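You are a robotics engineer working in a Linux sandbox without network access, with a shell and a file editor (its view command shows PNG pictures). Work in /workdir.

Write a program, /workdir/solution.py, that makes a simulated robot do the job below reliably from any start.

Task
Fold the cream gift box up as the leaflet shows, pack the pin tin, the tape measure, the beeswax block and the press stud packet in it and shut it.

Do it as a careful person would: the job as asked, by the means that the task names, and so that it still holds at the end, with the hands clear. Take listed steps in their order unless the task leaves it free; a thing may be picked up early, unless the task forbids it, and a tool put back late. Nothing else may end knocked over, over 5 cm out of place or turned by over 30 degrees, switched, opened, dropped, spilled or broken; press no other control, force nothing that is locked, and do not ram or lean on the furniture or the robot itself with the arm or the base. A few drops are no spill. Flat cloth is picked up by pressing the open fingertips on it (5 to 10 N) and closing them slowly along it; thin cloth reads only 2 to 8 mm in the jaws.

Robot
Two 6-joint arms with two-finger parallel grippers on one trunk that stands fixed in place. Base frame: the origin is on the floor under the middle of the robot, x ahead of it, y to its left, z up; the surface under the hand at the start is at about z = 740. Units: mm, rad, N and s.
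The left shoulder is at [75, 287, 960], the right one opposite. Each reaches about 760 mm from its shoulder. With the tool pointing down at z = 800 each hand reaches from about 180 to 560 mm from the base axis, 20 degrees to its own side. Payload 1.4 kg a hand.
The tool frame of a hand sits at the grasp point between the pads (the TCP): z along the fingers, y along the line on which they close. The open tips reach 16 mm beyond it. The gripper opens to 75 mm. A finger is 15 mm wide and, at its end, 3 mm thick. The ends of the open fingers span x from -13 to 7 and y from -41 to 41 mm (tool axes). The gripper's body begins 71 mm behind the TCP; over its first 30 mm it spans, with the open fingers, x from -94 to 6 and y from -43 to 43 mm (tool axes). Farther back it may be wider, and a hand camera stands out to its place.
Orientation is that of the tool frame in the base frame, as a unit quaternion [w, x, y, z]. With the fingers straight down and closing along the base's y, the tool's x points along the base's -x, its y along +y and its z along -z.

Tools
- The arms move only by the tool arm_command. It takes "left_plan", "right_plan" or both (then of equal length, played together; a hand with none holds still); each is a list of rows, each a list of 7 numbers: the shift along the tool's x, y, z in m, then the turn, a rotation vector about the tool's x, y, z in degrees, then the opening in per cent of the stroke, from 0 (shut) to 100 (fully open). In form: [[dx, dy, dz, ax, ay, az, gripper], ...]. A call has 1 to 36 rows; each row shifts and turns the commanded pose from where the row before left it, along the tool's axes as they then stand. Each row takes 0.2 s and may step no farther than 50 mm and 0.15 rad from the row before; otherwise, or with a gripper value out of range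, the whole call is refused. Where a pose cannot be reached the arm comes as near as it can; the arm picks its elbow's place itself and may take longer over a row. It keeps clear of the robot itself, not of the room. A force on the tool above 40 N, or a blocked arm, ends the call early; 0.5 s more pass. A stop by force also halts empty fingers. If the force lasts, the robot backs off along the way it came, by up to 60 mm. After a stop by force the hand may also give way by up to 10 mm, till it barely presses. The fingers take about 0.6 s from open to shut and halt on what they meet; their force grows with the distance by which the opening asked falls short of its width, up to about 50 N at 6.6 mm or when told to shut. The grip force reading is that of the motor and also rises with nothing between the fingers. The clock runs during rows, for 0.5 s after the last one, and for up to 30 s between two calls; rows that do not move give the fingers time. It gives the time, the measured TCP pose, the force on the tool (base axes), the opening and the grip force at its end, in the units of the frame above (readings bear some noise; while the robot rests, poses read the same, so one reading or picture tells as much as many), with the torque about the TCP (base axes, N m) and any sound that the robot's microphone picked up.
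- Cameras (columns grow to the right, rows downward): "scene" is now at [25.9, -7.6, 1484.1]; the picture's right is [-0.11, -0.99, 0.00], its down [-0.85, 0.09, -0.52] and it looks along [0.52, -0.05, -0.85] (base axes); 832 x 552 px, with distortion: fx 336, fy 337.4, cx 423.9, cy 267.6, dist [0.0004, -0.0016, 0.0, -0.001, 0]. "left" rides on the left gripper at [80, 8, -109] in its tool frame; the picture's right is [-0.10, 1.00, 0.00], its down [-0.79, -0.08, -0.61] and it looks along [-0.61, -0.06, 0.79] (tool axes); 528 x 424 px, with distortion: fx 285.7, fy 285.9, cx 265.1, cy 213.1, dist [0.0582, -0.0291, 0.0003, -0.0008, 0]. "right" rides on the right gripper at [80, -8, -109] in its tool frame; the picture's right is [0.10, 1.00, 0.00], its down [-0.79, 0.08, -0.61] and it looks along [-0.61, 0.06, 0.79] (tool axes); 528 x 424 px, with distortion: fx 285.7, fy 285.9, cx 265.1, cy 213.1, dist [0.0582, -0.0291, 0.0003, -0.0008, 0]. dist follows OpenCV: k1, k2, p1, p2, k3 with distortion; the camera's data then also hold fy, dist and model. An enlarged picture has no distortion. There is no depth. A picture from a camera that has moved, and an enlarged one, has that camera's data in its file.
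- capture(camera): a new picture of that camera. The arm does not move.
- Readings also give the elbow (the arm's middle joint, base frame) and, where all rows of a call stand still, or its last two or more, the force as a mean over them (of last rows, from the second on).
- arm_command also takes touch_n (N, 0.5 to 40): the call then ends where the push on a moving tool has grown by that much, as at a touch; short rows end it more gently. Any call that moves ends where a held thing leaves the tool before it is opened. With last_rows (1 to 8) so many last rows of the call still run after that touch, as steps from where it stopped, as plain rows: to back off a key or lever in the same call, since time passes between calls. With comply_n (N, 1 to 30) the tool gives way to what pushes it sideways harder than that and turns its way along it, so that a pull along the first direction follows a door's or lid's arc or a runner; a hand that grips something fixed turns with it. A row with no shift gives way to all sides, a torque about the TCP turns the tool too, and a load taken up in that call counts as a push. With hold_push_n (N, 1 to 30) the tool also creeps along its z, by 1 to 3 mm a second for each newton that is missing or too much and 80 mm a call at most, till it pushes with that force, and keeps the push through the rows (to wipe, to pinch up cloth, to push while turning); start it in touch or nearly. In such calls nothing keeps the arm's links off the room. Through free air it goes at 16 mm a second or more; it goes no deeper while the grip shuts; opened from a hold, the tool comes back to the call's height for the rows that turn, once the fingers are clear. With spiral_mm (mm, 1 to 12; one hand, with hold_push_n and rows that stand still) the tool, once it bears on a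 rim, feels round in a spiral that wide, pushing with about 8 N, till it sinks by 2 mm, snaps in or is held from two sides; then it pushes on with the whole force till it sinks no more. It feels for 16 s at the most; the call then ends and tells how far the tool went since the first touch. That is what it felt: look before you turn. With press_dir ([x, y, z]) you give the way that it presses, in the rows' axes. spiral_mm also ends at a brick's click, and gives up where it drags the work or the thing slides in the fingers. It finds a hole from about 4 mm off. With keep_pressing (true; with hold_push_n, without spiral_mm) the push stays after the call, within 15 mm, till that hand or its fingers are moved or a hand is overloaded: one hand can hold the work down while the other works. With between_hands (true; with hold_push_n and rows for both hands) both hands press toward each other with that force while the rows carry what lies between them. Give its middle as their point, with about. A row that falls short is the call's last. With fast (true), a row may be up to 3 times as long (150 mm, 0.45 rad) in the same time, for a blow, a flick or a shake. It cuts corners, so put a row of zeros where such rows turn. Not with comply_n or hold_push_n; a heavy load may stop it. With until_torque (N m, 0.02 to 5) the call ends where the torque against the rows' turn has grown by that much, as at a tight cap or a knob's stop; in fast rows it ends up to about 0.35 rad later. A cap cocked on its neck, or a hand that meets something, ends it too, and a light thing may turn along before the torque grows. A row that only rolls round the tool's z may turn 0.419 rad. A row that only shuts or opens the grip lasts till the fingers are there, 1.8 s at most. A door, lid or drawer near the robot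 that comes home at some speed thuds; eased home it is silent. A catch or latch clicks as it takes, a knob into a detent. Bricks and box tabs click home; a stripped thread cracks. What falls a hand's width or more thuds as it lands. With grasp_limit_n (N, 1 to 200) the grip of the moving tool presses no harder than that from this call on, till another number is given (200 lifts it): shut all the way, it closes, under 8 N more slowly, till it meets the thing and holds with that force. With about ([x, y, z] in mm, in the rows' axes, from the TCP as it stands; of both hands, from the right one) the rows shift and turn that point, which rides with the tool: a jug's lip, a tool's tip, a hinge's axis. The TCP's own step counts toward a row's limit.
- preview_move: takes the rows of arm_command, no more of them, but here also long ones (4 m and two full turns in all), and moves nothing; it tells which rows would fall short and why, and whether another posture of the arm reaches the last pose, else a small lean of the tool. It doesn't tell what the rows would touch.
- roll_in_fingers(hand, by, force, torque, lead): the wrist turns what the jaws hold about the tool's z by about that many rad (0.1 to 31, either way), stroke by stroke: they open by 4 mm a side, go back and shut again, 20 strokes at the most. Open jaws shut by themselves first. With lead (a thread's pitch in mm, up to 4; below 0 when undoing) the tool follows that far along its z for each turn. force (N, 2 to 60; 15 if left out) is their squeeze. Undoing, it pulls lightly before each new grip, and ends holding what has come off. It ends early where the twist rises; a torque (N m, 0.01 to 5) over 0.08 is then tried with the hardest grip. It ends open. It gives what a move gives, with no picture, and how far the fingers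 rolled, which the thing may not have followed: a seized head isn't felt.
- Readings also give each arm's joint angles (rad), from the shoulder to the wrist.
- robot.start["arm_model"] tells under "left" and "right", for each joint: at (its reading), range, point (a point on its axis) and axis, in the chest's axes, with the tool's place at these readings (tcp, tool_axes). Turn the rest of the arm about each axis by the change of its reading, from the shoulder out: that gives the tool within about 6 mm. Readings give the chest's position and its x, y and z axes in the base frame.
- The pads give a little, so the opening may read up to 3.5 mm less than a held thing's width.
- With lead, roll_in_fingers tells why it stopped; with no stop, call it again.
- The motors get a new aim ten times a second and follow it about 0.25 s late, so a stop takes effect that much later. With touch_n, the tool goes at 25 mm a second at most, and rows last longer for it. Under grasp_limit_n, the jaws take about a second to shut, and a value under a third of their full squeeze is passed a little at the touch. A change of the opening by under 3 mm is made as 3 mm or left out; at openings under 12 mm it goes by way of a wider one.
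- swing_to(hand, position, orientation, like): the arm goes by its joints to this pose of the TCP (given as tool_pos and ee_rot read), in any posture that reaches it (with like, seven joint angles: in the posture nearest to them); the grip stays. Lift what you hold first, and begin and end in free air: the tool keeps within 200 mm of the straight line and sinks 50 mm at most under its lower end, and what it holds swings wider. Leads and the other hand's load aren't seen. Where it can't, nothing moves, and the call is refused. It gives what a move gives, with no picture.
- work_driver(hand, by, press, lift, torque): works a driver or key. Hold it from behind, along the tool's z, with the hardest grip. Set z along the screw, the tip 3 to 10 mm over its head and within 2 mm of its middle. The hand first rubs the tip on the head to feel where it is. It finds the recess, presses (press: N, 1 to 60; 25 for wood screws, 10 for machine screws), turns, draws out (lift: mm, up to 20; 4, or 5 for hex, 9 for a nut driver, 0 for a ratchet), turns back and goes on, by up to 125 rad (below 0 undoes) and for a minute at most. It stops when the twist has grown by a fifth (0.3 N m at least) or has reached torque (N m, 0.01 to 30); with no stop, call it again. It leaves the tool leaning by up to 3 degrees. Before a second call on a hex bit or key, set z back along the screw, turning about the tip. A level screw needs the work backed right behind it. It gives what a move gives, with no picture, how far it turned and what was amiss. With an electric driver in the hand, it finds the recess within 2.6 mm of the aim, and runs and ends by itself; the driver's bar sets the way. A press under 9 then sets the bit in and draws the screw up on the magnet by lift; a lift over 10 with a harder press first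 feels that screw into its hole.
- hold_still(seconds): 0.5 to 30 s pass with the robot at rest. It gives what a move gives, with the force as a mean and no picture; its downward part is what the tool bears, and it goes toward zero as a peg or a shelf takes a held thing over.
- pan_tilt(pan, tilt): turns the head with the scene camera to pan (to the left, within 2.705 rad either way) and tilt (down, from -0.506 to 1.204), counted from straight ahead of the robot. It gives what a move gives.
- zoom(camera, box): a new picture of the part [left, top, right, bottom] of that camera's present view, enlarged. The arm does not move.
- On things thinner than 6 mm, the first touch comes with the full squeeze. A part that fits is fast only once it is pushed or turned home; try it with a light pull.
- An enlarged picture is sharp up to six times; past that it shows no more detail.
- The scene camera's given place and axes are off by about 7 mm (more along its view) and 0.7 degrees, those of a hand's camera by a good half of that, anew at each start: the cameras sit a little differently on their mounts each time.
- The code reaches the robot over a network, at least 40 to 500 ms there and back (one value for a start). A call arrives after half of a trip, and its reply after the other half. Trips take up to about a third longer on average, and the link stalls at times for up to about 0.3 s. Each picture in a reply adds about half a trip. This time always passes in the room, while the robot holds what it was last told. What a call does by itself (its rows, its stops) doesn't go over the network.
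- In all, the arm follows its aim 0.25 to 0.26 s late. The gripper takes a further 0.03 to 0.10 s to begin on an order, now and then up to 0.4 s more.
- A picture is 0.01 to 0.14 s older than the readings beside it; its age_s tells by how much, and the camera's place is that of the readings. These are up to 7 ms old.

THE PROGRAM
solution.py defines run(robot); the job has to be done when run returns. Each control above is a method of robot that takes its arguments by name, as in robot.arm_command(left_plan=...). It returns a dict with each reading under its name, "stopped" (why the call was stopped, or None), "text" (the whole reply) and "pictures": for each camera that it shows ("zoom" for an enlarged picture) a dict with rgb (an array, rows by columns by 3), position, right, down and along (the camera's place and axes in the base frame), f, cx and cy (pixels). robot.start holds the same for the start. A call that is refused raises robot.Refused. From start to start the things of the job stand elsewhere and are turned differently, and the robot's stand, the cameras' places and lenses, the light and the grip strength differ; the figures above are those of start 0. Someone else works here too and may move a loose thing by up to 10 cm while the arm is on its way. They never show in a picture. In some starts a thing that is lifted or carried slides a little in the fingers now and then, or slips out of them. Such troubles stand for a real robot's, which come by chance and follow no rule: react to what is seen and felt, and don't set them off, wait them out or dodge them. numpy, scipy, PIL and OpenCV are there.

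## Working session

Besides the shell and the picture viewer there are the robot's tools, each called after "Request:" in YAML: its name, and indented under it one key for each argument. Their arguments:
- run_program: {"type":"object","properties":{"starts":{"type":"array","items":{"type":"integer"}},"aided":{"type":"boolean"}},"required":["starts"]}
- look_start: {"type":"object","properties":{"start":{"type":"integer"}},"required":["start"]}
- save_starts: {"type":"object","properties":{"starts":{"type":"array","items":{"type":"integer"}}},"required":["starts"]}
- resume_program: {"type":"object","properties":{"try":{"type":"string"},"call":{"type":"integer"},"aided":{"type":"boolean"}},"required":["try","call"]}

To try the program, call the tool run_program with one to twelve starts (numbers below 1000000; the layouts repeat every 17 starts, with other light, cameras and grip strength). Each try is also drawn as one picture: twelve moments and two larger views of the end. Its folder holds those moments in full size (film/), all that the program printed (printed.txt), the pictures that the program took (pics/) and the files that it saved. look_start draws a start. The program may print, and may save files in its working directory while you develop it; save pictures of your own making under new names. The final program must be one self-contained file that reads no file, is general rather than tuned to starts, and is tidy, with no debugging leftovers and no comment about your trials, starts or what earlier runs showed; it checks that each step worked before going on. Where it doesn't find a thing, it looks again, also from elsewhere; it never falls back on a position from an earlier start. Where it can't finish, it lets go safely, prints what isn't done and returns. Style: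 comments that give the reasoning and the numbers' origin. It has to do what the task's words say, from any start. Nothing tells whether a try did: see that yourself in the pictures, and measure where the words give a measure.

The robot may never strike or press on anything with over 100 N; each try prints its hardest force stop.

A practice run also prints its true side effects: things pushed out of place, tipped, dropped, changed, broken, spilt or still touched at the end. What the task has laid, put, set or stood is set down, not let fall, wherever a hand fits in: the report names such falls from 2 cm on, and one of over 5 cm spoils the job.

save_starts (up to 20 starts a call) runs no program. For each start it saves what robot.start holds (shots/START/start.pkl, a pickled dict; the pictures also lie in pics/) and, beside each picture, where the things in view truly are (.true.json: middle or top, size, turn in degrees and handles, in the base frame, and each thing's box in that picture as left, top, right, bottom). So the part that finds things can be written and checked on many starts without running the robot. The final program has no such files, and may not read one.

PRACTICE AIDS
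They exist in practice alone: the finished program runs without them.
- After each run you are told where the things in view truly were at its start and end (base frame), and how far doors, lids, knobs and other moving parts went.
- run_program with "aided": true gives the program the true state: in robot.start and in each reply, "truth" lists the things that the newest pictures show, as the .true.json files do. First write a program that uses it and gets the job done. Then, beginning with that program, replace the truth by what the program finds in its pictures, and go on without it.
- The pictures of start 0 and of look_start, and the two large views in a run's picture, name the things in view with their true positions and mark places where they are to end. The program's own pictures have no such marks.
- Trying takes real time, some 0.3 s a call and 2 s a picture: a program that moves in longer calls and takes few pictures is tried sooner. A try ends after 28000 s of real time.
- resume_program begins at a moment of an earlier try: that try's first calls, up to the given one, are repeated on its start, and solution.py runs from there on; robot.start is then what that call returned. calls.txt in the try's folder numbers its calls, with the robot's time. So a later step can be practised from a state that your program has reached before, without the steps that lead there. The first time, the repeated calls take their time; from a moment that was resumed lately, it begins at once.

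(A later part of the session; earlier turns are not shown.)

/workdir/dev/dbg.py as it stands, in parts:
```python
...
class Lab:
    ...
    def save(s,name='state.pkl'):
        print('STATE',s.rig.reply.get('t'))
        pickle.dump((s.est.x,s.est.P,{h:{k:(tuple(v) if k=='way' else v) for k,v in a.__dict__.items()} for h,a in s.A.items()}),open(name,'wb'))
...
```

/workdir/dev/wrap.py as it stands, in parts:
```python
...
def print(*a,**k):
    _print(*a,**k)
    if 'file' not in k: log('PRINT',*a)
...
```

```bash
cd /workdir; for d in runs/080_start*; do echo "$d: $(awk '/STEP 13/{exit} {print}' $d/log.txt | grep -oE ' (near|far)=-?[0-9]+|STEP (8|9|1[0-2])' | tr -d '\n' | sed -e 's/.*near=15[0-9]/near=15x/' -e 's/ near=/ n/g; s/ far=/ f/g; s/STEP/ |S/g' | sed -e 's/ f[0-9-]* f[0-9-]*.* f1[45][0-9]/ ..f15x/')"; done; awk '/STEP 8/{p=1} /STEP 12/{exit} p' runs/080_start3412/log.txt | cut -c1-150
```

```text
runs/080_start3401: near=15x n94 ..f15x f89 |S 8 n93 n92 n91 n92 n95 n92 |S 9 f87 f90 f87 f88 f90 f92 f86 |S 10 n90 n90 n91 n89 |S 11 f87 f82 f89 f88 f87 f88 f88 |S 12
runs/080_start3403: near=15x n95 ..f15x f89 |S 8 n93 n92 n90 n92 n94 n92 n88 |S 9 f88 f84 f90 f89 f91 f84 |S 10 n90 n90 n92 n90 n89 |S 11 f86 f84 f82 f88 f90 f88 f90 f86 |S 12
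runs/080_start3404: near=15x n95 ..f15x f88 |S 8 n93 n92 n93 n92 n88 |S 9 f88 f82 f78 f90 f85 f88 f89 f92 f86 |S 10 n90 n89 n91 n92 n87 |S 11 f83 f84 f88 f90 f89 |S 12
runs/080_start3407: near=15x n92 ..f15x f90 |S 8 n91 n89 n92 n90 n91 n90 |S 9 f88 f86 f90 f90 |S 10 n88 n91 n91 |S 11 f88 f86 f87 f88 f89 f88 f87 |S 12
runs/080_start3408: near=15x n160 n95 ..f15x f88 |S 8 n93 n92 n90 n92 n93 n92 n90 |S 9 f86 f84 f83 f90 f88 f90 f84 |S 10 n91 n90 n92 n88 |S 11 f85 f83 f82 f87 f89 f88 f87 f89 f87 |S 12
runs/080_start3411: near=15x n94 ..f15x f89 |S 8 n92 n92 n90 n90 n92 n94 n92 n90 |S 9 f87 f83 f90 f88 f90 f92 f86 |S 10 n89 n90 n92 n91 n88 |S 11 f85 f83 f85 f87 f89 f88 f89 f88 |S 12
runs/080_start3412: near=15x n94 ..f15x f89 |S 8 n93 n92 n90 n89 n92 n93 n92 |S 9 f88 f86 f84 f89 f86 f90 f86 |S 10 n89 n92 n84 |S 11 f85 f83 f89 f87 f88 f87 f90 f85 |S 12
runs/080_start3414: near=15x n94 ..f15x f90 |S 8 n92 n92 n91 n90 n92 n94 n92 n90 |S 9 f89 f83 f90 f86 f89 f92 f86 |S 10 n90 n90 n92 n90 n92 n89 |S 11 f84 f88 f90 |S 12
runs/080_start3415: near=15x n94 ..f15x f90 |S 8 n93 n92 n90 n89 n92 n93 n92 n89 |S 9 f88 f86 f90 f88 f89 f91 f88 |S 10 n90 n91 n88 |S 11 f83 f86 f87 f89 f88 f90 f84 |S 12
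runs/080_start3416: near=15x n95 ..f15x f90 |S 8 n93 n92 n91 n90 n92 n93 n92 n87 |S 9 f89 f84 f90 f85 f89 f92 f87 |S 10 n89 n90 n92 n90 n87 |S 11 f84 f88 f89 f91 f86 |S 12
== STEP 8 fold in the near back ear (call 275, cpu 25)
276 532 release  R[-30 -46 115] e[ 1.8 -0.1  3.6] f w0.0 
277 535 park  R[-152 -345  220] e[-0.8 -1.  -0.1] f w75.1 
278 535 look zoom 
   LOOK [ 376.6 -111.7   12. ] d[-8.4 -7.7 -1. ]
279 539 hold  L[ -5  62 106] e[-5.5  2.1 -4.4] f w0.0 
280 539 look zoom 
   LOOK [ 376.6 -111.7   12. ] d[-8.4 -7.7 -1. ]
281 542 hold  L[-4 59 11] e[-4.1 -0.7 -1.3] f w0.0 
282 543 hold  L[-1 60 11] e[-1.1  0.1 -1. ] f w0.0 
283 544 hold  L[-1 59  3] e[-0.7 -1.4  0.1] f w0.0 
284 545 hold  L[-3 62 -1] e[-3.5  1.8 -4.1] f[  0.   0. -14.] w0.0 
285 545 look zoom 
   LOOK [ 376.5 -111.8   12. ] d[-8.5 -7.8 -1. ]
-- fold_ear right near back ear 161 6 (call 285)
286 551 fold_ear  R[-101 -113   70] e[ 0.9 -0.9 -0.9] f w69.9 
287 552 fold_ear  R[-104 -112   13] e[0.7 0.2 1.5] f w69.9 
288 554 fold_ear  R[-105 -112   11] e[ 0.3  0.3 -0.4] f w69.9 
289 557 fold_ear  R[ -40 -120   17] e[-0.7 -1.3  0.2] f[0.5 0.3 0. ] w70.2  nbe=31 near=93
290 558 fold_ear  R[ -20 -104   18] e[ 3.5 -1.   1.5] f[0.4 0.8 0. ] w69.9  nbe=62 near=92
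291 560 fold_ear  R[-16 -80  18] e[1.7 1.6 1.5] f[0.  1.2 0. ] w69.9  nbe=94
292 563 fold_ear  R[ -32 -122   80] e[ 0.3 -0.3  3. ] f w69.9  nbe=46 near=90
293 564 fold_ear  R[ -98 -134   76] e[ 0.8 -1.6  4.1] f w62.1 
294 566 fold_ear  R[-100 -134   27] e[-1.1 -1.7 -0.4] f w62.1 
295 567 fold_ear  R[ -99 -133   26] e[-0.3 -1.  -1. ] f w62.1 
296 570 fold_ear  R[-88 -69  31] e[2.4 4.6 3.9] f[0.  1.5 0. ] w62.1  nbe=109 near=89
297 572 fold_ear  R[-82 -65  31] e[-4.   4.8  3.6] f[-0.   1.6  0. ] w34.8  nbe=118 near=92
298 574 fold_ear  R[-84 -62  32] e[-1.8 -6.6  4.6] f[0.  1.4 0. ] w25.8  nbe=129
299 576 fold_ear  R[-88 -58  32] e[  0.3 -13.6   4.7] f[-0.   0.6  0. ] w15.9  nbe=149 near=93
300 582 fold_ear hold_still 
301 584 fold_ear  R[-80 -71  26] e[-2.5 -1.6 -0.8] f w35.1  nbe=112 near=92
302 587 fold_ear  R[-91 -98  83] e[-0.4  0.3  0.8] f w62.1  nbe=88
303 592 park  R[-152 -344  223] e[-0.8  0.4  2.9] f w75.1 
304 592 look zoom 
   LOOK [ 377.4 -110.7   12.3] d[-8.6 -7.7 -0.7] nbe:90>92/88
== STEP 9 fold in the far back ear (call 304, cpu 27)
-- fold_ear right far back ear 161 6 (call 304)
305 598 fold_ear  R[  83 -111   76] e[-0.9  1.1  1.4] f w69.9 
306 600 fold_ear  R[  86 -111   17] e[0.2 1.2 2. ] f w69.9 
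307 601 fold_ear  R[  85 -111   16] e[-0.6  1.1  0.9] f w69.9 
308 602 fold_ear  R[  85 -112   16] e[-0.8  0.4  1. ] f w69.9 
309 605 fold_ear  R[  39 -119   14] e[-0.1 -0.8 -0.5] f[-0.5  0.3  0. ] w69.9  fbe=28
310 606 fold_ear  R[  22 -102   15] e[-1.6  1.5 -0.4] f[-0.4  0.8  0. ] w69.9  fbe=60
311 608 fold_ear  R[ 18 -80  16] e[-0.3  2.3  1. ] f[-0.   1.2  0. ] w69.9  fbe=94 far=88
312 611 fold_ear  R[  35 -122   76] e[-0.3  0.1  1.3] f w69.9  fbe=47 far=86
313 612 fold_ear  R[ 102 -133   74] e[ 2.6 -0.4  1.8] f w62.1 
314 614 fold_ear  R[ 100 -133   28] e[ 0.7 -0.8  1. ] f w62.1 
315 617 fold_ear  R[ 91 -67  28] e[0.5 6.1 0.8] f[0.  1.5 0. ] w62.1  fbe=113 far=84
316 619 fold_ear  R[ 80 -64  28] e[2.6 5.6 1.4] f[-0.   1.6  0. ] w35.1  fbe=121 far=89
317 621 fold_ear  R[ 87 -49  29] e[5.1 6.5 2.4] f[-0.   1.4  0. ] w26.1  fbe=145 far=86
318 623 fold_ear  R[ 88 -44  29] e[0.5 0.7 1.7] f[-0.   0.6  0. ] w14.5  fbe=162 far=90
319 630 fold_ear hold_still 
320 632 fold_ear  R[ 79 -69  27] e[0.9 0.3 0.1] f w34.8  fbe=116
321 634 fold_ear  R[ 90 -98  81] e[-0.5  0.5 -0.5] f w61.8  fbe=94 far=86
322 639 park  R[-155 -344  221] e[-1.1  0.5  1. ] f w74.8 
323 639 look zoom 
   LOOK [ 377.3 -110.7   12.1] d[-8.7 -7.7 -0.9] fbe:90>94/94 nbe:92>91/88
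== STEP 10 fold in the near front ear (call 323, cpu 29)
324 643 release  L[ -7  58 113] e[-2.9 -3.9  4.5] f w0.0 
325 647 park  L[ 52 488 217] e[-4.7 -1.6 -2.7] f w74.5 
326 647 look zoom 
   LOOK [ 377.4 -110.9   12.1] d[-8.6 -7.9 -0.9] nbe:91>89/88
327 651 hold  R[-16 -45 108] e[-1.  -0.  -2.3] f w0.0 
328 651 look zoom 
   LOOK [ 377.4 -110.8   12.1] d[-8.6 -7.8 -0.9] nbe:89>89/88
329 654 hold  R[-17 -44  12] e[-1.9  0.6 -0.3] f w0.0 
330 655 hold  R[-16 -46  11] e[-0.6 -0.7 -0.5] f w0.0 
331 656 hold  R[-16 -46   4] e[-0.5 -0.6  0.5] f w0.0 
332 657 hold  R[-17 -47   1] e[-1.6 -1.5 -2.2] f[  0.   0. -14.] w0.0 
333 657 look zoom 
   LOOK [ 377.4 -110.7   12.1] d[-8.6 -7.7 -0.9] nbe:89>89/88
-- fold_ear left near front ear 161 6 (call 333)
334 662 fold_ear  L[-110  113   67] e[-4.2  0.6 -3.9] f w69.6 
335 664 fold_ear  L[-110  110   10] e[-4.2 -2.  -1.3] f w69.6 
336 665 fold_ear  L[-107  108   15] e[-1.7 -4.4  4.2] f w69.6 
337 666 fold_ear  L[-107  111   11] e[-1.7 -0.9 -0.3] f w69.6 
338 667 fold_ear  L[-107  111   10] e[-1.7 -0.7 -1.1] f w69.6 
339 670 fold_ear  L[-40 116  17] e[-0.6 -2.5  0.5] f[ 0.5 -0.3  0. ] w69.6  nfe=34
340 672 fold_ear  L[-24  99  21] e[ 0.4 -4.3  3.8] f[ 0.4 -0.8  0. ] w69.6  nfe=69
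341 673 fold_ear  L[-20  74  21] e[-1.1 -8.   4. ] f[ 0.  -1.2  0. ] w69.6  nfe=107
342 676 fold_ear  L[-36 119  81] e[-0.1 -3.   3.7] f w69.6  nfe=54
343 678 fold_ear  L[-100  130   74] e[-0.6 -2.2  2.3] f w61.5 
344 679 fold_ear  L[-103  132   26] e[-3.7 -0.2 -0.9] f w61.5 
345 680 fold_ear  L[-101  131   26] e[-1.6 -1.3 -0.6] f w61.5 
346 681 fold_ear  L[-101  133   26] e[-2.3  0.9 -0.5] f w61.5 
347 682 fold_ear  L[-101  132   28] e[-1.6 -0.6  0.6] f w61.5 
348 685 fold_ear  L[-90  61  34] e[  0.1 -12.1   7. ] f[-0.  -1.5  0. ] w61.5  nfe=122
349 687 fold_ear  L[-80  59  33] e[ -2.7 -10.9   6.3] f[-0.  -1.6  0. ] w34.8  nfe=129
350 689 fold_ear  L[-85  48  32] e[-3.  -7.8  5. ] f[-0.  -1.4  0. ] w24.1  nfe=150
351 692 fold_ear  L[-91  40  30] e[-2.8 -4.   3. ] f[-0.  -0.6  0. ] w16.2  nfe=162 near=89
352 698 fold_ear hold_still 
353 700 fold_ear  L[-79  60  30] e[-1.2 -9.7  3.4] f w35.4  nfe=128 near=92
354 703 fold_ear  L[-91  96  83] e[-0.1 -2.9  1.3] f w62.6  nfe=95 near=84
355 707 park  L[ 53 491 217] e[-3.9  1.1 -3.1] f w75.1 
356 707 look zoom 
   LOOK [ 378.2 -110.9   11.7] d[-8.8 -6.9 -1.3] near:90>90/84 nfe:90>97/95 nbe:89>87/88
== STEP 11 fold in the far front ear (call 356, cpu 31)
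-- fold_ear left far front ear 161 6 (call 356)
357 712 fold_ear  L[ 81 109  75] e[ 0.4 -2.6  0.2] f w69.9 
358 714 fold_ear  L[ 77 110  16] e[-2.2 -1.9  0.6] f w69.9 
359 715 fold_ear  L[ 79 112  15] e[-0.2 -0.5  0.4] f w69.9 
360 717 fold_ear  L[ 38 117  15] e[-2.6 -1.5 -0.4] f[-0.5 -0.3  0. ] w69.9  ffe=36
361 719 fold_ear  L[24 97 18] e[-0.5 -6.2  3.5] f[-0.4 -0.8  0. ] w69.9  ffe=70
362 720 fold_ear  L[20 74 19] e[ 0.8 -7.6  4.2] f[-0.  -1.2  0. ] w69.9  ffe=106 far=85
363 724 fold_ear  L[ 39 119  77] e[ 0.9 -3.   2. ] f w69.9  ffe=53
364 725 fold_ear  L[101 132  74] e[ 2.  -0.4  2.1] f w62.1 
365 726 fold_ear  L[100 133  27] e[0.6 0.8 0.6] f w62.1 
366 730 fold_ear  L[89 62 32] e[ -1.4 -11.1   5.7] f[-0.  -1.5  0. ] w62.1  ffe=117 far=83
367 731 fold_ear  L[80 61 30] e[ 1.9 -8.1  3.4] f[-0.  -1.6  0. ] w35.1  ffe=124 far=89
368 733 fold_ear  L[84 47 32] e[ 2.4 -8.   5.1] f[-0.  -1.4  0. ] w26.1  ffe=147 far=87
369 735 fold_ear  L[89 40 31] e[ 1.  -4.5  3.9] f[-0.  -0.6  0. ] w16.2  ffe=163 far=88
370 742 fold_ear hold_still  far=87
371 744 fold_ear  L[79 68 25] e[ 1.3 -1.5 -1.3] f w34.2  ffe=118 far=90
372 746 fold_ear  L[88 95 84] e[-2.8 -3.5  2.1] f w62.3  ffe=94 far=85
373 750 park  L[ 50 490 219] e[-2.5 -0.5 -1.5] f w75.1 
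374 750 look zoom 
   LOOK [ 377.9 -111.    11.9] d[-9.1 -7.  -1.1] ffe:90>105/94 near:90>90/84 nfe:97>97/95 nbe:87>86/88
```

```bash
cd /workdir; awk '/STEP 7/{p=1} /-- push_wall/{if(p)exit} p' runs/080_start3403/log.txt | cut -c1-140; for d in runs/080_start*; do echo "$d $(awk '/STEP 7/{p=1} /-- push_wall/{if(p)exit} p' $d/log.txt | grep LOOK | tail -2 | cut -c9-90 | tr '\n' ' ')"; done; ls runs/079_start3403/film
```

```text
== STEP 7 fold up the far side wall (call 228, cpu 24)
229 480 release  L[ 31  46 109] e[ 1.9 -1.8  0.2] f w0.0 
230 484 park  L[ 40 493 219] e[ 1.3 -0.6 -1.3] f w74.6 
231 484 look zoom 
   LOOK [ 379.  -112.3   10.2] d[-2.  -1.3 -0.8] nfe:-37>-36/-36
232 488 hold  R[-30 -46 111] e[ 0.1 -1.2  0.7] f w0.0 
233 488 look zoom 
   LOOK [ 379.  -112.2   10.3] d[-2.  -1.2 -0.7] nfe:-36>-36/-36
234 491 hold  R[-29 -45  13] e[ 0.8 -0.1  0.8] f w0.0 
235 493 hold  R[-28 -45   5] e[2.5 0.1 1.9] f w0.0 
236 495 hold  R[-31 -46   2] e[-0.9 -1.1 -1.4] f[  0.   0. -14.] w0.0 
237 495 look zoom 
   LOOK [ 378.8 -112.4   10.2] d[-1.2 -1.4 -0.8] nfe:-36>-36/-36
-- lift_wall far (call 237)
238 499 scoop  L[130 119  85] e[ 2.1 -1.4  0. ] f w59.8 
239 502 scoop  L[134 114  12] e[ 5.7 -0.3  2.8] f w59.8 
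240 504 scoop  L[132 114   9] e[ 4.3 -0.6 -0.5] f w59.8 
241 505 scoop  L[131 115   9] e[ 2.6  0.8 -0.9] f w59.8 
242 506 scoop  L[127 117   6] e[-1.2  2.1 -3.3] f w59.8 
243 509 scoop  L[128 115   2] e[-0.3  2.   4. ] f w59.8 
244 512 scoop  L[129 105   0] e[ 0.7 21.6 -2.6] f w60.1 
245 514 scoop  L[129 105   6] e[ 1.2 21.1 -1.6] f w60.1  ffe=6
246 517 scoop  L[126 115   3] e[-1.6  0.3 -4.1] f w59.8  ffe=1
247 518 scoop  L[128 115   3] e[-0.3  0.5 -3.6] f w59.8 
248 520 scoop  L[127 115   3] e[-0.8  0.5 -3.4] f w59.8 
249 521 scoop  L[126 116   4] e[-1.9  1.1 -3.2] f w59.8 
250 522 scoop  L[125 117   4] e[-2.7  2.1 -3.3] f w59.8 
251 524 scoop  L[126 114   1] e[-1.6  1.5  6.6] f w59.8 
252 528 scoop  L[128 105   0] e[-0.3 20.9 -2. ] f w60.1 
253 530 scoop  L[128 104   5] e[ 0.2 20.4 -2.4] f w60.1  ffe=5
254 531 scoop  L[127 104   5] e[-0.7 19.4 -7.1] f w60.1  ffe=1
255 534 scoop  L[128 106  12] e[-0.3 18.4 -9.5] f w60.1 
256 536 scoop  L[126 103  22] e[-1.7 10.  -8.3] f w59.8  ffe=13
257 538 scoop  L[127  92  30] e[-1.   4.  -3.1] f w59.8  ffe=26
258 539 scoop  L[127  89  32] e[-1.3  3.6 -2.8] f w59.8  ffe=28
259 542 lift_wall  L[131  90  29] e[ 2.  -0.6  2.5] f w15.9  ffe=53 far=2
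260 543 lift_wall  L[129  96  23] e[ 0.4 -0.2  1.3] f w15.9  ffe=42
261 545 lift_wall  L[130  97  21] e[ 0.8  1.  -0.1] f w1.0  ffe=48
262 549 lift_wall  L[98 98 40] e[-2.7  1.  -0.2] f w1.0  ffe=49 far=52
263 551 lift_wall  L[118  97  33] e[-1.2  0.6  0.2] f w1.0  far=24
264 553 lift_wall  L[119  96  35] e[-0.4 -1.3  1.9] f w23.9  ffe=40 far=24
265 555 lift_wall  L[111 124  89] e[ 1.2 -2.2  3.4] f w23.9  ffe=34
266 558 lift_wall  L[106 117  43] e[-1.1 -1.3  1.1] f w0.0 
267 559 lift_wall  L[106 116  43] e[-0.6 -1.6  1.4] f w0.0 
268 560 lift_wall  L[106 116  43] e[-0.7 -1.6  1.3] f w0.0 
269 561 lift_wall  L[106 116  43] e[-1.  -1.6  1. ] f w0.0 
270 566 lift_wall  L[106 117   4] e[-1.1 -1.3  1.2] f w0.0  ffe=-1 far=19
271 569 lift_wall  L[108 117  83] e[ 0.8 -1.4  3.2] f w0.0  ffe=11
272 572 park  L[ 40 493 225] e[ 0.8 -0.2  4.9] f w74.9 
273 572 look zoom 
   LOOK [ 378.5 -113.     9.8] d[-1.5 -2.  -0.2] ffe:10>10/11 nfe:-36>-36/-36
runs/080_start3401 [ 385.3 -108.8    9.1] d[10.3 -0.8  0.1] [ 385.2 -109.2    8.7] d[10.2 -0.2 -0.3] ffe:10>10/11 
runs/080_start3403 [ 378.8 -112.4   10.2] d[-1.2 -1.4 -0.8] nfe:-36>-36/-36 [ 378.5 -113.     9.8] d[-1.5 -2.  -0.2] ffe:10>10/11 nfe:-36>-36/-36 
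runs/080_start3404 [ 378.3 -109.6   11.5] d[-6.7 -0.6 -0.5] [ 378.4 -110.5   10.9] d[-6.6 -0.5 -0.1] ffe:10>11/12 
runs/080_start3407 [ 387.3 -109.8    7.7] d[13.3  6.2  0.7] near:93>93/92 nfe:-25>-25/-25 [ 387.9 -111.3    6.9] d[13.9  5.7  0.9] ffe:10>10/12 near:93>93/92 nfe:-25>-23/-2 
runs/080_start3408 [ 380.5 -107.2    9.9] d[-6.5  2.8  0.9] [ 380.6 -107.4    9.6] d[-6.4  2.6  0.6] ffe:10>9/11 
runs/080_start3411 [ 379.7 -111.6   10.2] d[-2.3  0.4  0.2] near:94>94/94 nfe:-32>-32/-32 [ 379.2 -112.1    9.9] d[-1.8 -0.1 -0.1] ffe:10>10/11 near:94>94/94 nfe:-32>-29/-3 
runs/080_start3412 [ 378.2 -110.7   12.3] d[-8.8 -7.7 -0.7] [ 378.  -111.5   11.7] d[-9.  -7.5 -1.3] ffe:10>11/12 
runs/080_start3414 [ 376.8 -111.    11.4] d[-1.2 -7.  -0.6] nfe:-34>-34/-34 [ 376.5 -111.7   11. ] d[-0.5 -6.7 -1. ] ffe:10>11/12 nfe:-34>-32/-34 
runs/080_start3415 [ 379.4 -107.9   10.2] d[ 2.4 -3.9  0.2] nfe:-34>-34/-34 [ 379.  -107.6   10.1] d[ 3.  -3.6  0.1] ffe:10>9/11 nfe:-34>-32/-34 
runs/080_start3416 [ 389.4 -111.8    8.2] d[ 3.4 -6.8 -0.8] nfe:-36>-34/-35 [ 389.4 -112.4    7.6] d[ 3.4 -6.4 -1.4] ffe:10>10/11 nfe:-34>-34/-35 
00_0s.png
01_43s.png
02_97s.png
03_141s.png
04_205s.png
05_320s.png
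06_442s.png
07_672s.png
08_789s.png
09_923s.png
10_1139s.png
11_1310s.png
```

```bash
cd /workdir; cat dev/p2_model.py | sed -n 150,443p
```

```text
    def pixels(self, points):
        """Pixels of points given in the camera's axes."""
        x, y = np.moveaxis(points[..., :2] / np.maximum(points[..., 2:], 1.0), -1, 0)
        k1, k2, p1, p2, _ = self.dist
        r2 = np.minimum(x * x + y * y, 2.0)     # the lens model holds only inside the picture
        g = 1 + k1 * r2 + k2 * r2 * r2
        return self.centre + self.f * np.stack([x * g + 2 * p1 * x * y + p2 * (r2 + 2 * x * x),
                                                y * g + 2 * p2 * x * y + p1 * (r2 + 2 * y * y)], -1)

    def share(self, item):
        """For each pixel, how much of a thing's tint it has; -1 where it has another hue."""
        tint = np.float32(item.tint)
        share = self.tint @ tint / (tint @ tint)
        off = np.linalg.norm(self.tint - share[..., None] * tint, axis=-1) / np.linalg.norm(tint)
        return np.where(off < item.stray * np.abs(share) + 0.04 / np.linalg.norm(tint), share, -1)

    def inside(self, px, margin=3):
        size = np.array(self.rgb.shape[1::-1])
        return np.all((px > margin) & (px < size - 1 - margin), -1)


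def sample(image, px):
    px = px.astype(np.float32)
    return cv2.remap(image, px[..., 0], px[..., 1], cv2.INTER_LINEAR, borderMode=cv2.BORDER_REPLICATE)


# The estimate's parts: joint offsets and camera mounts (shift, turn), the box's x, y and turn, its creases,
# and what a single picture's camera pose is off by beyond that.
OFFSET = {"left": slice(0, 6), "right": slice(6, 12)}
MOUNT = {"left": slice(12, 18), "right": slice(18, 24), "scene": slice(24, 30)}
PLACE, FOLDS, JITTER = slice(30, 33), slice(33, 33 + len(CREASES)), slice(33 + len(CREASES), 39 + len(CREASES))
APEX = np.array([[6.3, -39.0, 15.0], [6.3, 39.0, 15.0]])    # the open fingers' ends as the hand camera sees them


class Estimate:
    """An iterated Kalman filter over the robot's errors and the box's state, fed with edges in pictures."""

    def __init__(self, rig):
        self.rig = rig
        self.x, spread = np.zeros(JITTER.stop), np.full(JITTER.stop, 1e-4)
        for side in SIDES:
            spread[OFFSET[side]] = [0.02, 0.03, 0.03, 0.05, 0.04, 0.05]
            spread[MOUNT[side]] = [4, 4, 4, 0.006, 0.006, 0.006]
        spread[MOUNT["scene"]] = [6, 6, 9, 0.011, 0.011, 0.011]
        self.P = np.diag(spread ** 2)
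        self.seen = self.x[FOLDS].copy()        # the creases at the last look

    def forget(self, part, spread, value=None):
        self.P[part, :] = self.P[:, part] = 0
        index = np.arange(len(self.x))[part]
        self.P[index, index] = np.square(spread)
        if value is not None:
            self.x[part] = value

    def loosen(self, part, spread):
        index = np.arange(len(self.x))[part]
        self.P[index, index] += np.square(spread)

    def camera_pose(self, view, x=None):
        x = self.x if x is None else x
        p, R, mount = view.p, view.R, x[MOUNT[view.camera]]
        p, R = p + R @ mount[:3], R @ turn(mount[3:])
        if view.camera in SIDES:
            arm = self.rig.arms[view.camera]
            (p0, R0), (p1, R1) = arm.fk(arm.q)[:2], arm.fk(arm.true_q(x[OFFSET[view.camera]]))[:2]
            step = turn(x[JITTER][3:]) @ R1 @ R0.T
            p, R = p1 + x[JITTER][:3] + step @ (p - p0), step @ R
        return p, R

    def edge_points(self, x, chosen, lift):
        frames = panel_frames(x[PLACE], x[FOLDS])
        R, t = (np.array([f[k] for f in frames.values()])[EDGE_PANEL[chosen]] for k in (0, 1))
        return np.einsum("nij,nj->ni", R, EDGE_POINT[chosen] + lift) + t

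    def update(self, residual, parts, x, noise, robust=True):
        """Gauss-Newton on the prior and robustly weighted residuals; gives the new state and its covariance."""
        index = np.concatenate([np.arange(len(x))[part] for part in parts])
        information = np.linalg.inv(self.P)
        for _ in range(2):
            e = residual(x)
            J = np.zeros((len(e), len(x)))
            for i in index:
                nudged = x.copy()
                nudged[i] += 1e-4
                J[:, i] = (residual(nudged) - e) / 1e-4
            step = np.zeros(len(x))
            for _ in range(4):
                w = 1 / (1 + robust * ((e + J @ step) / noise) ** 2) ** 2 / noise ** 2
                H = J.T @ (w[:, None] * J) + information
                step = -np.linalg.solve(H, J.T @ (w * e) + information @ (x - self.x))
            x = x + step
        return x, np.linalg.inv(H)

    def accept(self, x, P):
        self.x, self.P = x, (P + P.T) / 2
        for side, arm in self.rig.arms.items():
            # The arm stays where it is, so its way point moves with the new offsets.
            q = arm.ik(arm.way.p, arm.way.R, arm.aim + arm.offset)
            p, R = arm.fk(q - arm.offset + x[OFFSET[side]])[:2]
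            arm.offset, arm.way = x[OFFSET[side]].copy(), arm.way._replace(p=p, R=R)

    def see_fingertips(self, view, brightness):
        """The open fingers' ends in a hand's picture tell where its camera sits."""
        arm = self.rig.arms[view.camera]
        p, R = arm.fk(arm.q)[:2]
        points = (p + (APEX - TIP) @ R.T - view.p) @ view.R

        def predict(x):
            mount = x[MOUNT[view.camera]]
            return view.pixels((points - mount[:3]) @ turn(mount[3:]))

        found = [finger_apex(np.float32(brightness), px) for px in predict(self.x)]
        if all(px is not None for px in found):
            self.accept(*self.update(lambda x: (predict(x) - found).ravel(), [MOUNT[view.camera]], self.x, 1.0, False))

    def see_outline(self, view, reach, guess=None):
        """Fit the card's outline against the blue table; gives the number of edge points that agree."""
        self.forget(JITTER, [0.8] * 3 + [0.003] * 3, 0.0)
        red, light = np.exp(view.log[..., 0]), np.exp(view.log[..., 1])
        parts = [MOUNT[view.camera], PLACE, FOLDS]
        if view.camera in SIDES:
            parts += [OFFSET[view.camera], JITTER]
        x = self.x if guess is None else guess
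        for span in [s for s in (48, 24, 12, 6, 4) if s <= reach]:
            chosen, lift, px, normal = self.silhouette(view, x)
            if len(px) < 20:
                return 0
            t = np.arange(-span - 3, span + 3.1, 0.5)
            line = px[:, None] + normal[:, None] * t[:, None]
            w, l, r = (sample(image, line) for image in (view.warm, light, red))
            # Card inside, table outside; a much darker outside is a finger.
            step = (r[:, 5:-7] - r[:, 7:-5]) * ((w[:, :-12] > 0.44) & (w[:, 12:] < 0.25)
                                                & (l[:, 12:] > 0.3 * l[:, :-12]))
            k, i = step[:, 1:-1].argmax(1) + 1, np.arange(len(px))
            bend = np.minimum(-1e-3, step[i, k - 1] - 2 * step[i, k] + step[i, k + 1])
            target = px + normal * (t[6:-6][k] + 0.25 * (step[i, k - 1] - step[i, k + 1]) / bend)[:, None]
            good = step[i, k] > 8
            if good.sum() < 20:
                return 0
            chosen, lift, target, normal = chosen[good], lift[good], target[good], normal[good]

            def residual(x):
                p, R = self.camera_pose(view, x)
                return ((view.pixels((self.edge_points(x, chosen, lift) - p) @ R) - target) * normal).sum(1)

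            x, P = self.update(residual, parts, x, span / 4)
        self.accept(x, P)
        return int((np.abs(residual(x)) < 1.5).sum())

    def silhouette(self, view, x):
        """The edge samples on the box's outline in a picture: indices, lift to the card's face, pixels, normals."""
        p, R = self.camera_pose(view, x)
        frames = panel_frames(x[PLACE], x[FOLDS])
        every = np.arange(len(EDGE_POINT))
        point = self.edge_points(x, every, 0.0)
        along, out, up = (self.edge_points(x, every, d) - point for d in (EDGE_ALONG, EDGE_OUT, Z))
        across = np.cross(point - p, along)
        across *= (np.sign((across * out).sum(1)) / np.linalg.norm(across, axis=1))[:, None]
        clear = ~hidden(frames, p, point + 2.5 * across, beyond=True)
        lift = np.sign((across * up).sum(1))[:, None] * Z * CARD / 2
        local = (self.edge_points(x, every, lift) - p) @ R
        px = view.pixels(local)
        tangent = view.pixels(local + along @ R) - px
        normal = np.c_[tangent[:, 1], -tangent[:, 0]] / (np.linalg.norm(tangent, axis=1)[:, None] + 1e-9)
        normal *= np.sign(((view.pixels(local + across @ R) - px) * normal).sum(1))[:, None]
        keep = clear & (local[:, 2] > 30) & view.inside(px)
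        return every[keep], lift[keep], px[keep], normal[keep]

    def misfit(self, view):
        """A function of the state: in mm^2, the table and floor that the box would cover less the card."""
        p, R = self.camera_pose(view)
        area = (2 * np.linalg.norm(np.r_[self.x[PLACE][:2], TABLE_Z] - p) / view.f[0]) ** 2
        evidence = area * (np.float32(view.table | view.floor) - view.card)[::2, ::2]
        # Card before card shows only by its cut edges, which are thin lines poor in blue.
        line = cv2.morphologyEx(view.log[..., 2], cv2.MORPH_BLACKHAT, np.ones((7, 7)))
        amid_card = (cv2.blur(np.float32(view.card), (9, 9)) > 0.3) & (cv2.blur(np.float32(view.table), (9, 9)) < 0.1)
        base = panel_frames(self.x[PLACE], self.x[FOLDS])["base"]
        for slot in SLOTS:      # these are such lines too
            cv2.fillPoly(line, [np.int32(view.pixels((slot @ base[0].T + base[1] - p) @ R).round())], 0)
        line = (cv2.dilate(np.clip(line / 0.4, 0, 1), np.ones((3, 3))) - 0.3) * amid_card
        cut = np.flatnonzero(EDGE_CUT)

        def cost(x, lines):
            frames = panel_frames(x[PLACE], x[FOLDS])
            covered, sunk = np.zeros(evidence.shape, np.uint8), 0.0
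            for points in corners(frames):
                cv2.fillPoly(covered, [np.int32(view.pixels((points - p) @ R) * 4)], 1, shift=3)
                sunk += max(0.0, TABLE_Z - 3 - points[:, 2].min())
            total = evidence[covered > 0].sum() + 30 * sunk     # no panel goes through the table
            if lines:
                points = self.edge_points(x, cut, 0.0)
                points = points[(self.edge_points(x, cut, EDGE_OUT[cut]) - points)[:, 2] > 0.5]     # facing up
                points = points[~hidden(frames, p, points + Z)]
                if len(points):
                    total -= 25 * sample(line, view.pixels((points - p) @ R)[None]).sum()
            return total

        return cost

    def see_box(self, view, anywhere=False):
        """Search for the box's place and its uncertain creases, then fit them finely."""
        misfit, expected, spread = self.misfit(view), self.x[FOLDS].copy(), np.sqrt(np.diag(self.P))[FOLDS]
        moves = np.vstack([np.zeros(3), np.eye(3), -np.eye(3)]) * [1, 1, 0.007]
        unsure = np.flatnonzero(spread > 0.04)

        def cost(x, creases=True):
            # Where nothing shows, a slight pull keeps a crease at what is expected.
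            return misfit(x, creases) + 72 * np.log1p(((x[FOLDS] - expected) / (3 * spread))[unsure] ** 2).sum()

        def best(x, index, values, creases=False):
            trials = np.tile(x, (len(values), 1))
            trials[:, index] = values
            return min(trials, key=lambda trial: cost(trial, creases))

        def climb(x, steps):
            for step in steps:
                x = best(x, PLACE, x[PLACE] + step * moves)
            for i in unsure:
                # A fold may have come to anything between nothing at all and what was meant.
                low, high = np.sort([self.seen[i], expected[i]]) + [-3 * spread[i], 3 * spread[i]]
                x = best(x, FOLDS.start + i, np.arange(max(low, -1.1), min(high, 1.95), 0.03), True)
            return x

        starts = [self.x, self.x.copy()]
        starts[1][FOLDS.start + unsure] = self.seen[unsure]
        if anywhere:
            # The blank is nearly symmetric, so the best place for every heading is followed up.
            starts = [best(self.x, PLACE, [(x, y, yaw) for x in range(260, 600, 45) for y in range(-480, 140, 45)])
                      for yaw in np.arange(-np.pi, np.pi, 0.3)]
        elif np.abs(starts[1] - self.x).max() < 0.3:
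            del starts[1]
        found = [climb(climb(x, (24,) * 5 + (12, 12, 12, 6, 6, 6, 3, 3, 3)), (3, 3, 1.5, 1.5)) for x in starts]
        before, fits = (self.x, self.P), [(39, self.x, self.P)]     # fewer than 40 edge points prove nothing
        for x in sorted(found, key=lambda x: cost(x, not anywhere))[:8 if anywhere else 1]:
            self.x, self.P = (a.copy() for a in before)
            self.loosen(PLACE, x[PLACE] - self.x[PLACE])
            self.x[FOLDS] = x[FOLDS]
            fits.append((self.see_outline(view, 24 if anywhere else 6, x), self.x, self.P))
        count, x, P = max(fits, key=lambda fit: fit[0])
        self.accept(x, P)
        self.seen = x[FOLDS].copy()
        return count

    def from_above(self, view, image, xs, ys, z):
        """An image of a view laid onto the level plane at z, with rows along x; 0 where it is out of view."""
        p, R = self.camera_pose(view)
        local = (np.stack(np.broadcast_arrays(xs[:, None], ys[None], z), -1) - p) @ R
        px = view.pixels(local)
        return sample(image.astype(np.float32), px) * (view.inside(px, 0) & (local[..., 2] > 30))

    def find_item(self, view, item, middle, half, step):
        """The best match of a thing's footprint within `half` mm of `middle`, or None."""
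        xs, ys = (c + np.arange(-h - 45, h + 45, step) for c, h in zip(middle, half))
        # What has the thing's colour both at the height of its top and of its foot is its footprint.
        share = view.share(item)
        share = np.minimum(*(cv2.morphologyEx(self.from_above(view, share, xs, ys, TABLE_Z + z), cv2.MORPH_CLOSE,
                                              np.ones((12 // step + 1,) * 2))      # closed over white lettering
                             for z in (1.0, ITEM_HEIGHT)))
        if item.tint[1] > 0:
            # Shadows make the table bluer, and light off the card makes a blue thing less so.
            share -= np.maximum(cv2.morphologyEx(share, cv2.MORPH_OPEN, np.ones((64 // step + 1,) * 2)), -0.25)
        like = np.clip((share - item.share) / 0.2 + 0.5, 0, 1)
        offsets = np.arange(-(44 // step), 44 // step + 1) * step
        found = []
        for yaw in [0] if item.round else range(0, 180, 3):
            d = outside(item, yaw, offsets[:, None], offsets[None])
            template = np.float32(np.clip(-d / 2, -1, 1) * (d < 8))
            score = cv2.filter2D(like, -1, template / template[d < 0].sum(), borderType=cv2.BORDER_CONSTANT)
            i, j = np.unravel_index(score.argmax(), score.shape)
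            found.append(Sighting(np.array([xs[i], ys[j]]), yaw, score[i, j]))
        found = max(found, key=lambda sighting: sighting.score)
        return found if found.score > 0.35 else None


def finger_apex(bright, guess):
    """The topmost point of the dark finger near a pixel, or None where the background is dark too."""
    x0, y0 = int(guess[0]) - 30, int(guess[1]) - 30
    patch = bright[y0:y0 + 75, x0:x0 + 61]
    dark = (patch < np.percentile(patch[55:], 10) * 1.5 + 12).astype(np.uint8)
    labels = cv2.connectedComponents(dark)[1]
    if not dark[-3:].any():
        return None
    ys, xs = np.nonzero(labels == np.bincount(labels[-3:][dark[-3:] > 0]).argmax())
    top = ys.min()
    ends = xs[ys < top + 4]
    if not 4 <= top <= 60 or np.ptp(ends) > 12 or not 2 <= ends.mean() <= 58:
        return None
    middle = round(ends.mean())
    column = patch[top - 4:top + 6, middle - 1:middle + 2].mean(1)
    high, low = column[0], column[-2:].mean()
    if high < 1.6 * low:
        return None
    return np.array([x0 + ends.mean(), y0 + top - 4.5 + np.clip((column - low) / (high - low), 0, 1).sum()])
```

```bash
cd /workdir; python3 -c "
from PIL import Image
w=Image.new('RGB',(1600,1000))
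for i,f in enumerate(['07_672s','08_789s','09_923s','10_1139s']):
    a=Image.open(f'runs/079_start3403/film/{f}.png'); s=a.size[0]/302
    w.paste(a.crop([int(s*c) for c in (105,35,225,110)]).resize((800,500),Image.LANCZOS),(i%2*800,i//2*500))
print(a.size); w.save('m1.png')"; awk '$2>660 && $2<680 || $2>780 && $2<795|| $2>915 && $2<930|| $2>1130 && $2<1145 {printf "%s:%s ",$1,$2}' runs/079_start3403/calls.txt; grep -A1 -E 'see_outline' runs/080_start3403/log.txt | grep see_outline
```

```text
(640, 400)
320:660.9 321:662.1 322:663.4 323:664.6 324:667.0 325:670.5 326:672.5 327:675.5 328:676.9 329:678.2 330:679.4 381:780.3 382:780.6 383:784.8 384:787.9 385:789.1 386:790.3 387:791.6 388:794.0 446:918.5 447:921.5 448:922.7 449:924.0 450:925.2 451:927.7 553:1130.7 554:1133.6 555:1135.0 556:1137.0 557:1138.7 558:1140.7 559:1144.5 560:1144.9     see_outline 132 [ 15.   0.   9.   1. -10. -29.] [ 478.8 -357.4  -16. ]
    see_outline 99 [  8.   0.   9.   4. -12. -35.] [ 477.7 -359.9  -15.9]
    see_outline 125 [  7.   3.   4.   8. -12. -38.] [ 477.5 -360.6  -15.9]
    see_outline 123 [  4.  -0.   9.   6. -12. -39.] [ 476.5 -361.8  -15.9]
    see_outline 332 [ 16.  -0.  14. -13.  29. -44.] [ 477.1 -363.2  -16.1]
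    see_outline 239 [ 15.  -2.  17. -13.  28. -46.] [ 477.  -362.8  -16.1]
    see_outline 223 [ 15.   0.  16. -16.  28. -46.] [ 477.1 -363.7  -16.1]
    see_outline 344 [ 14.  -1.  16. -16.  26. -48.] [ 477.1 -363.8  -16.2]
    see_outline 124 [  5.   3.   3.   4.  -4. -37.] [ 377.8 -110.8   10.3]
    see_outline 129 [  4.   4.   1.   6.  -5. -38.] [ 377.8 -110.8   10.3]
    see_outline 123 [  4.   2.   4.   5.  -3. -39.] [ 377.4 -111.2   10.3]
    see_outline 131 [  3.   1.   5.   4.  -3. -40.] [ 377.4 -111.4   10.3]
    see_outline 166 [ 11.   0.  13. -17.  20. -46.] [ 378.1 -111.6   10.1]
    see_outline 144 [ 11.   0.  12. -16.  20. -47.] [ 378.2 -111.6   10.1]
    see_outline 153 [ 12.   2.  11. -17.  20. -46.] [ 378.2 -111.8   10.1]
    see_outline 182 [ 12.   3.   9. -16.  20. -47.] [ 378.3 -112.1   10.1]
```

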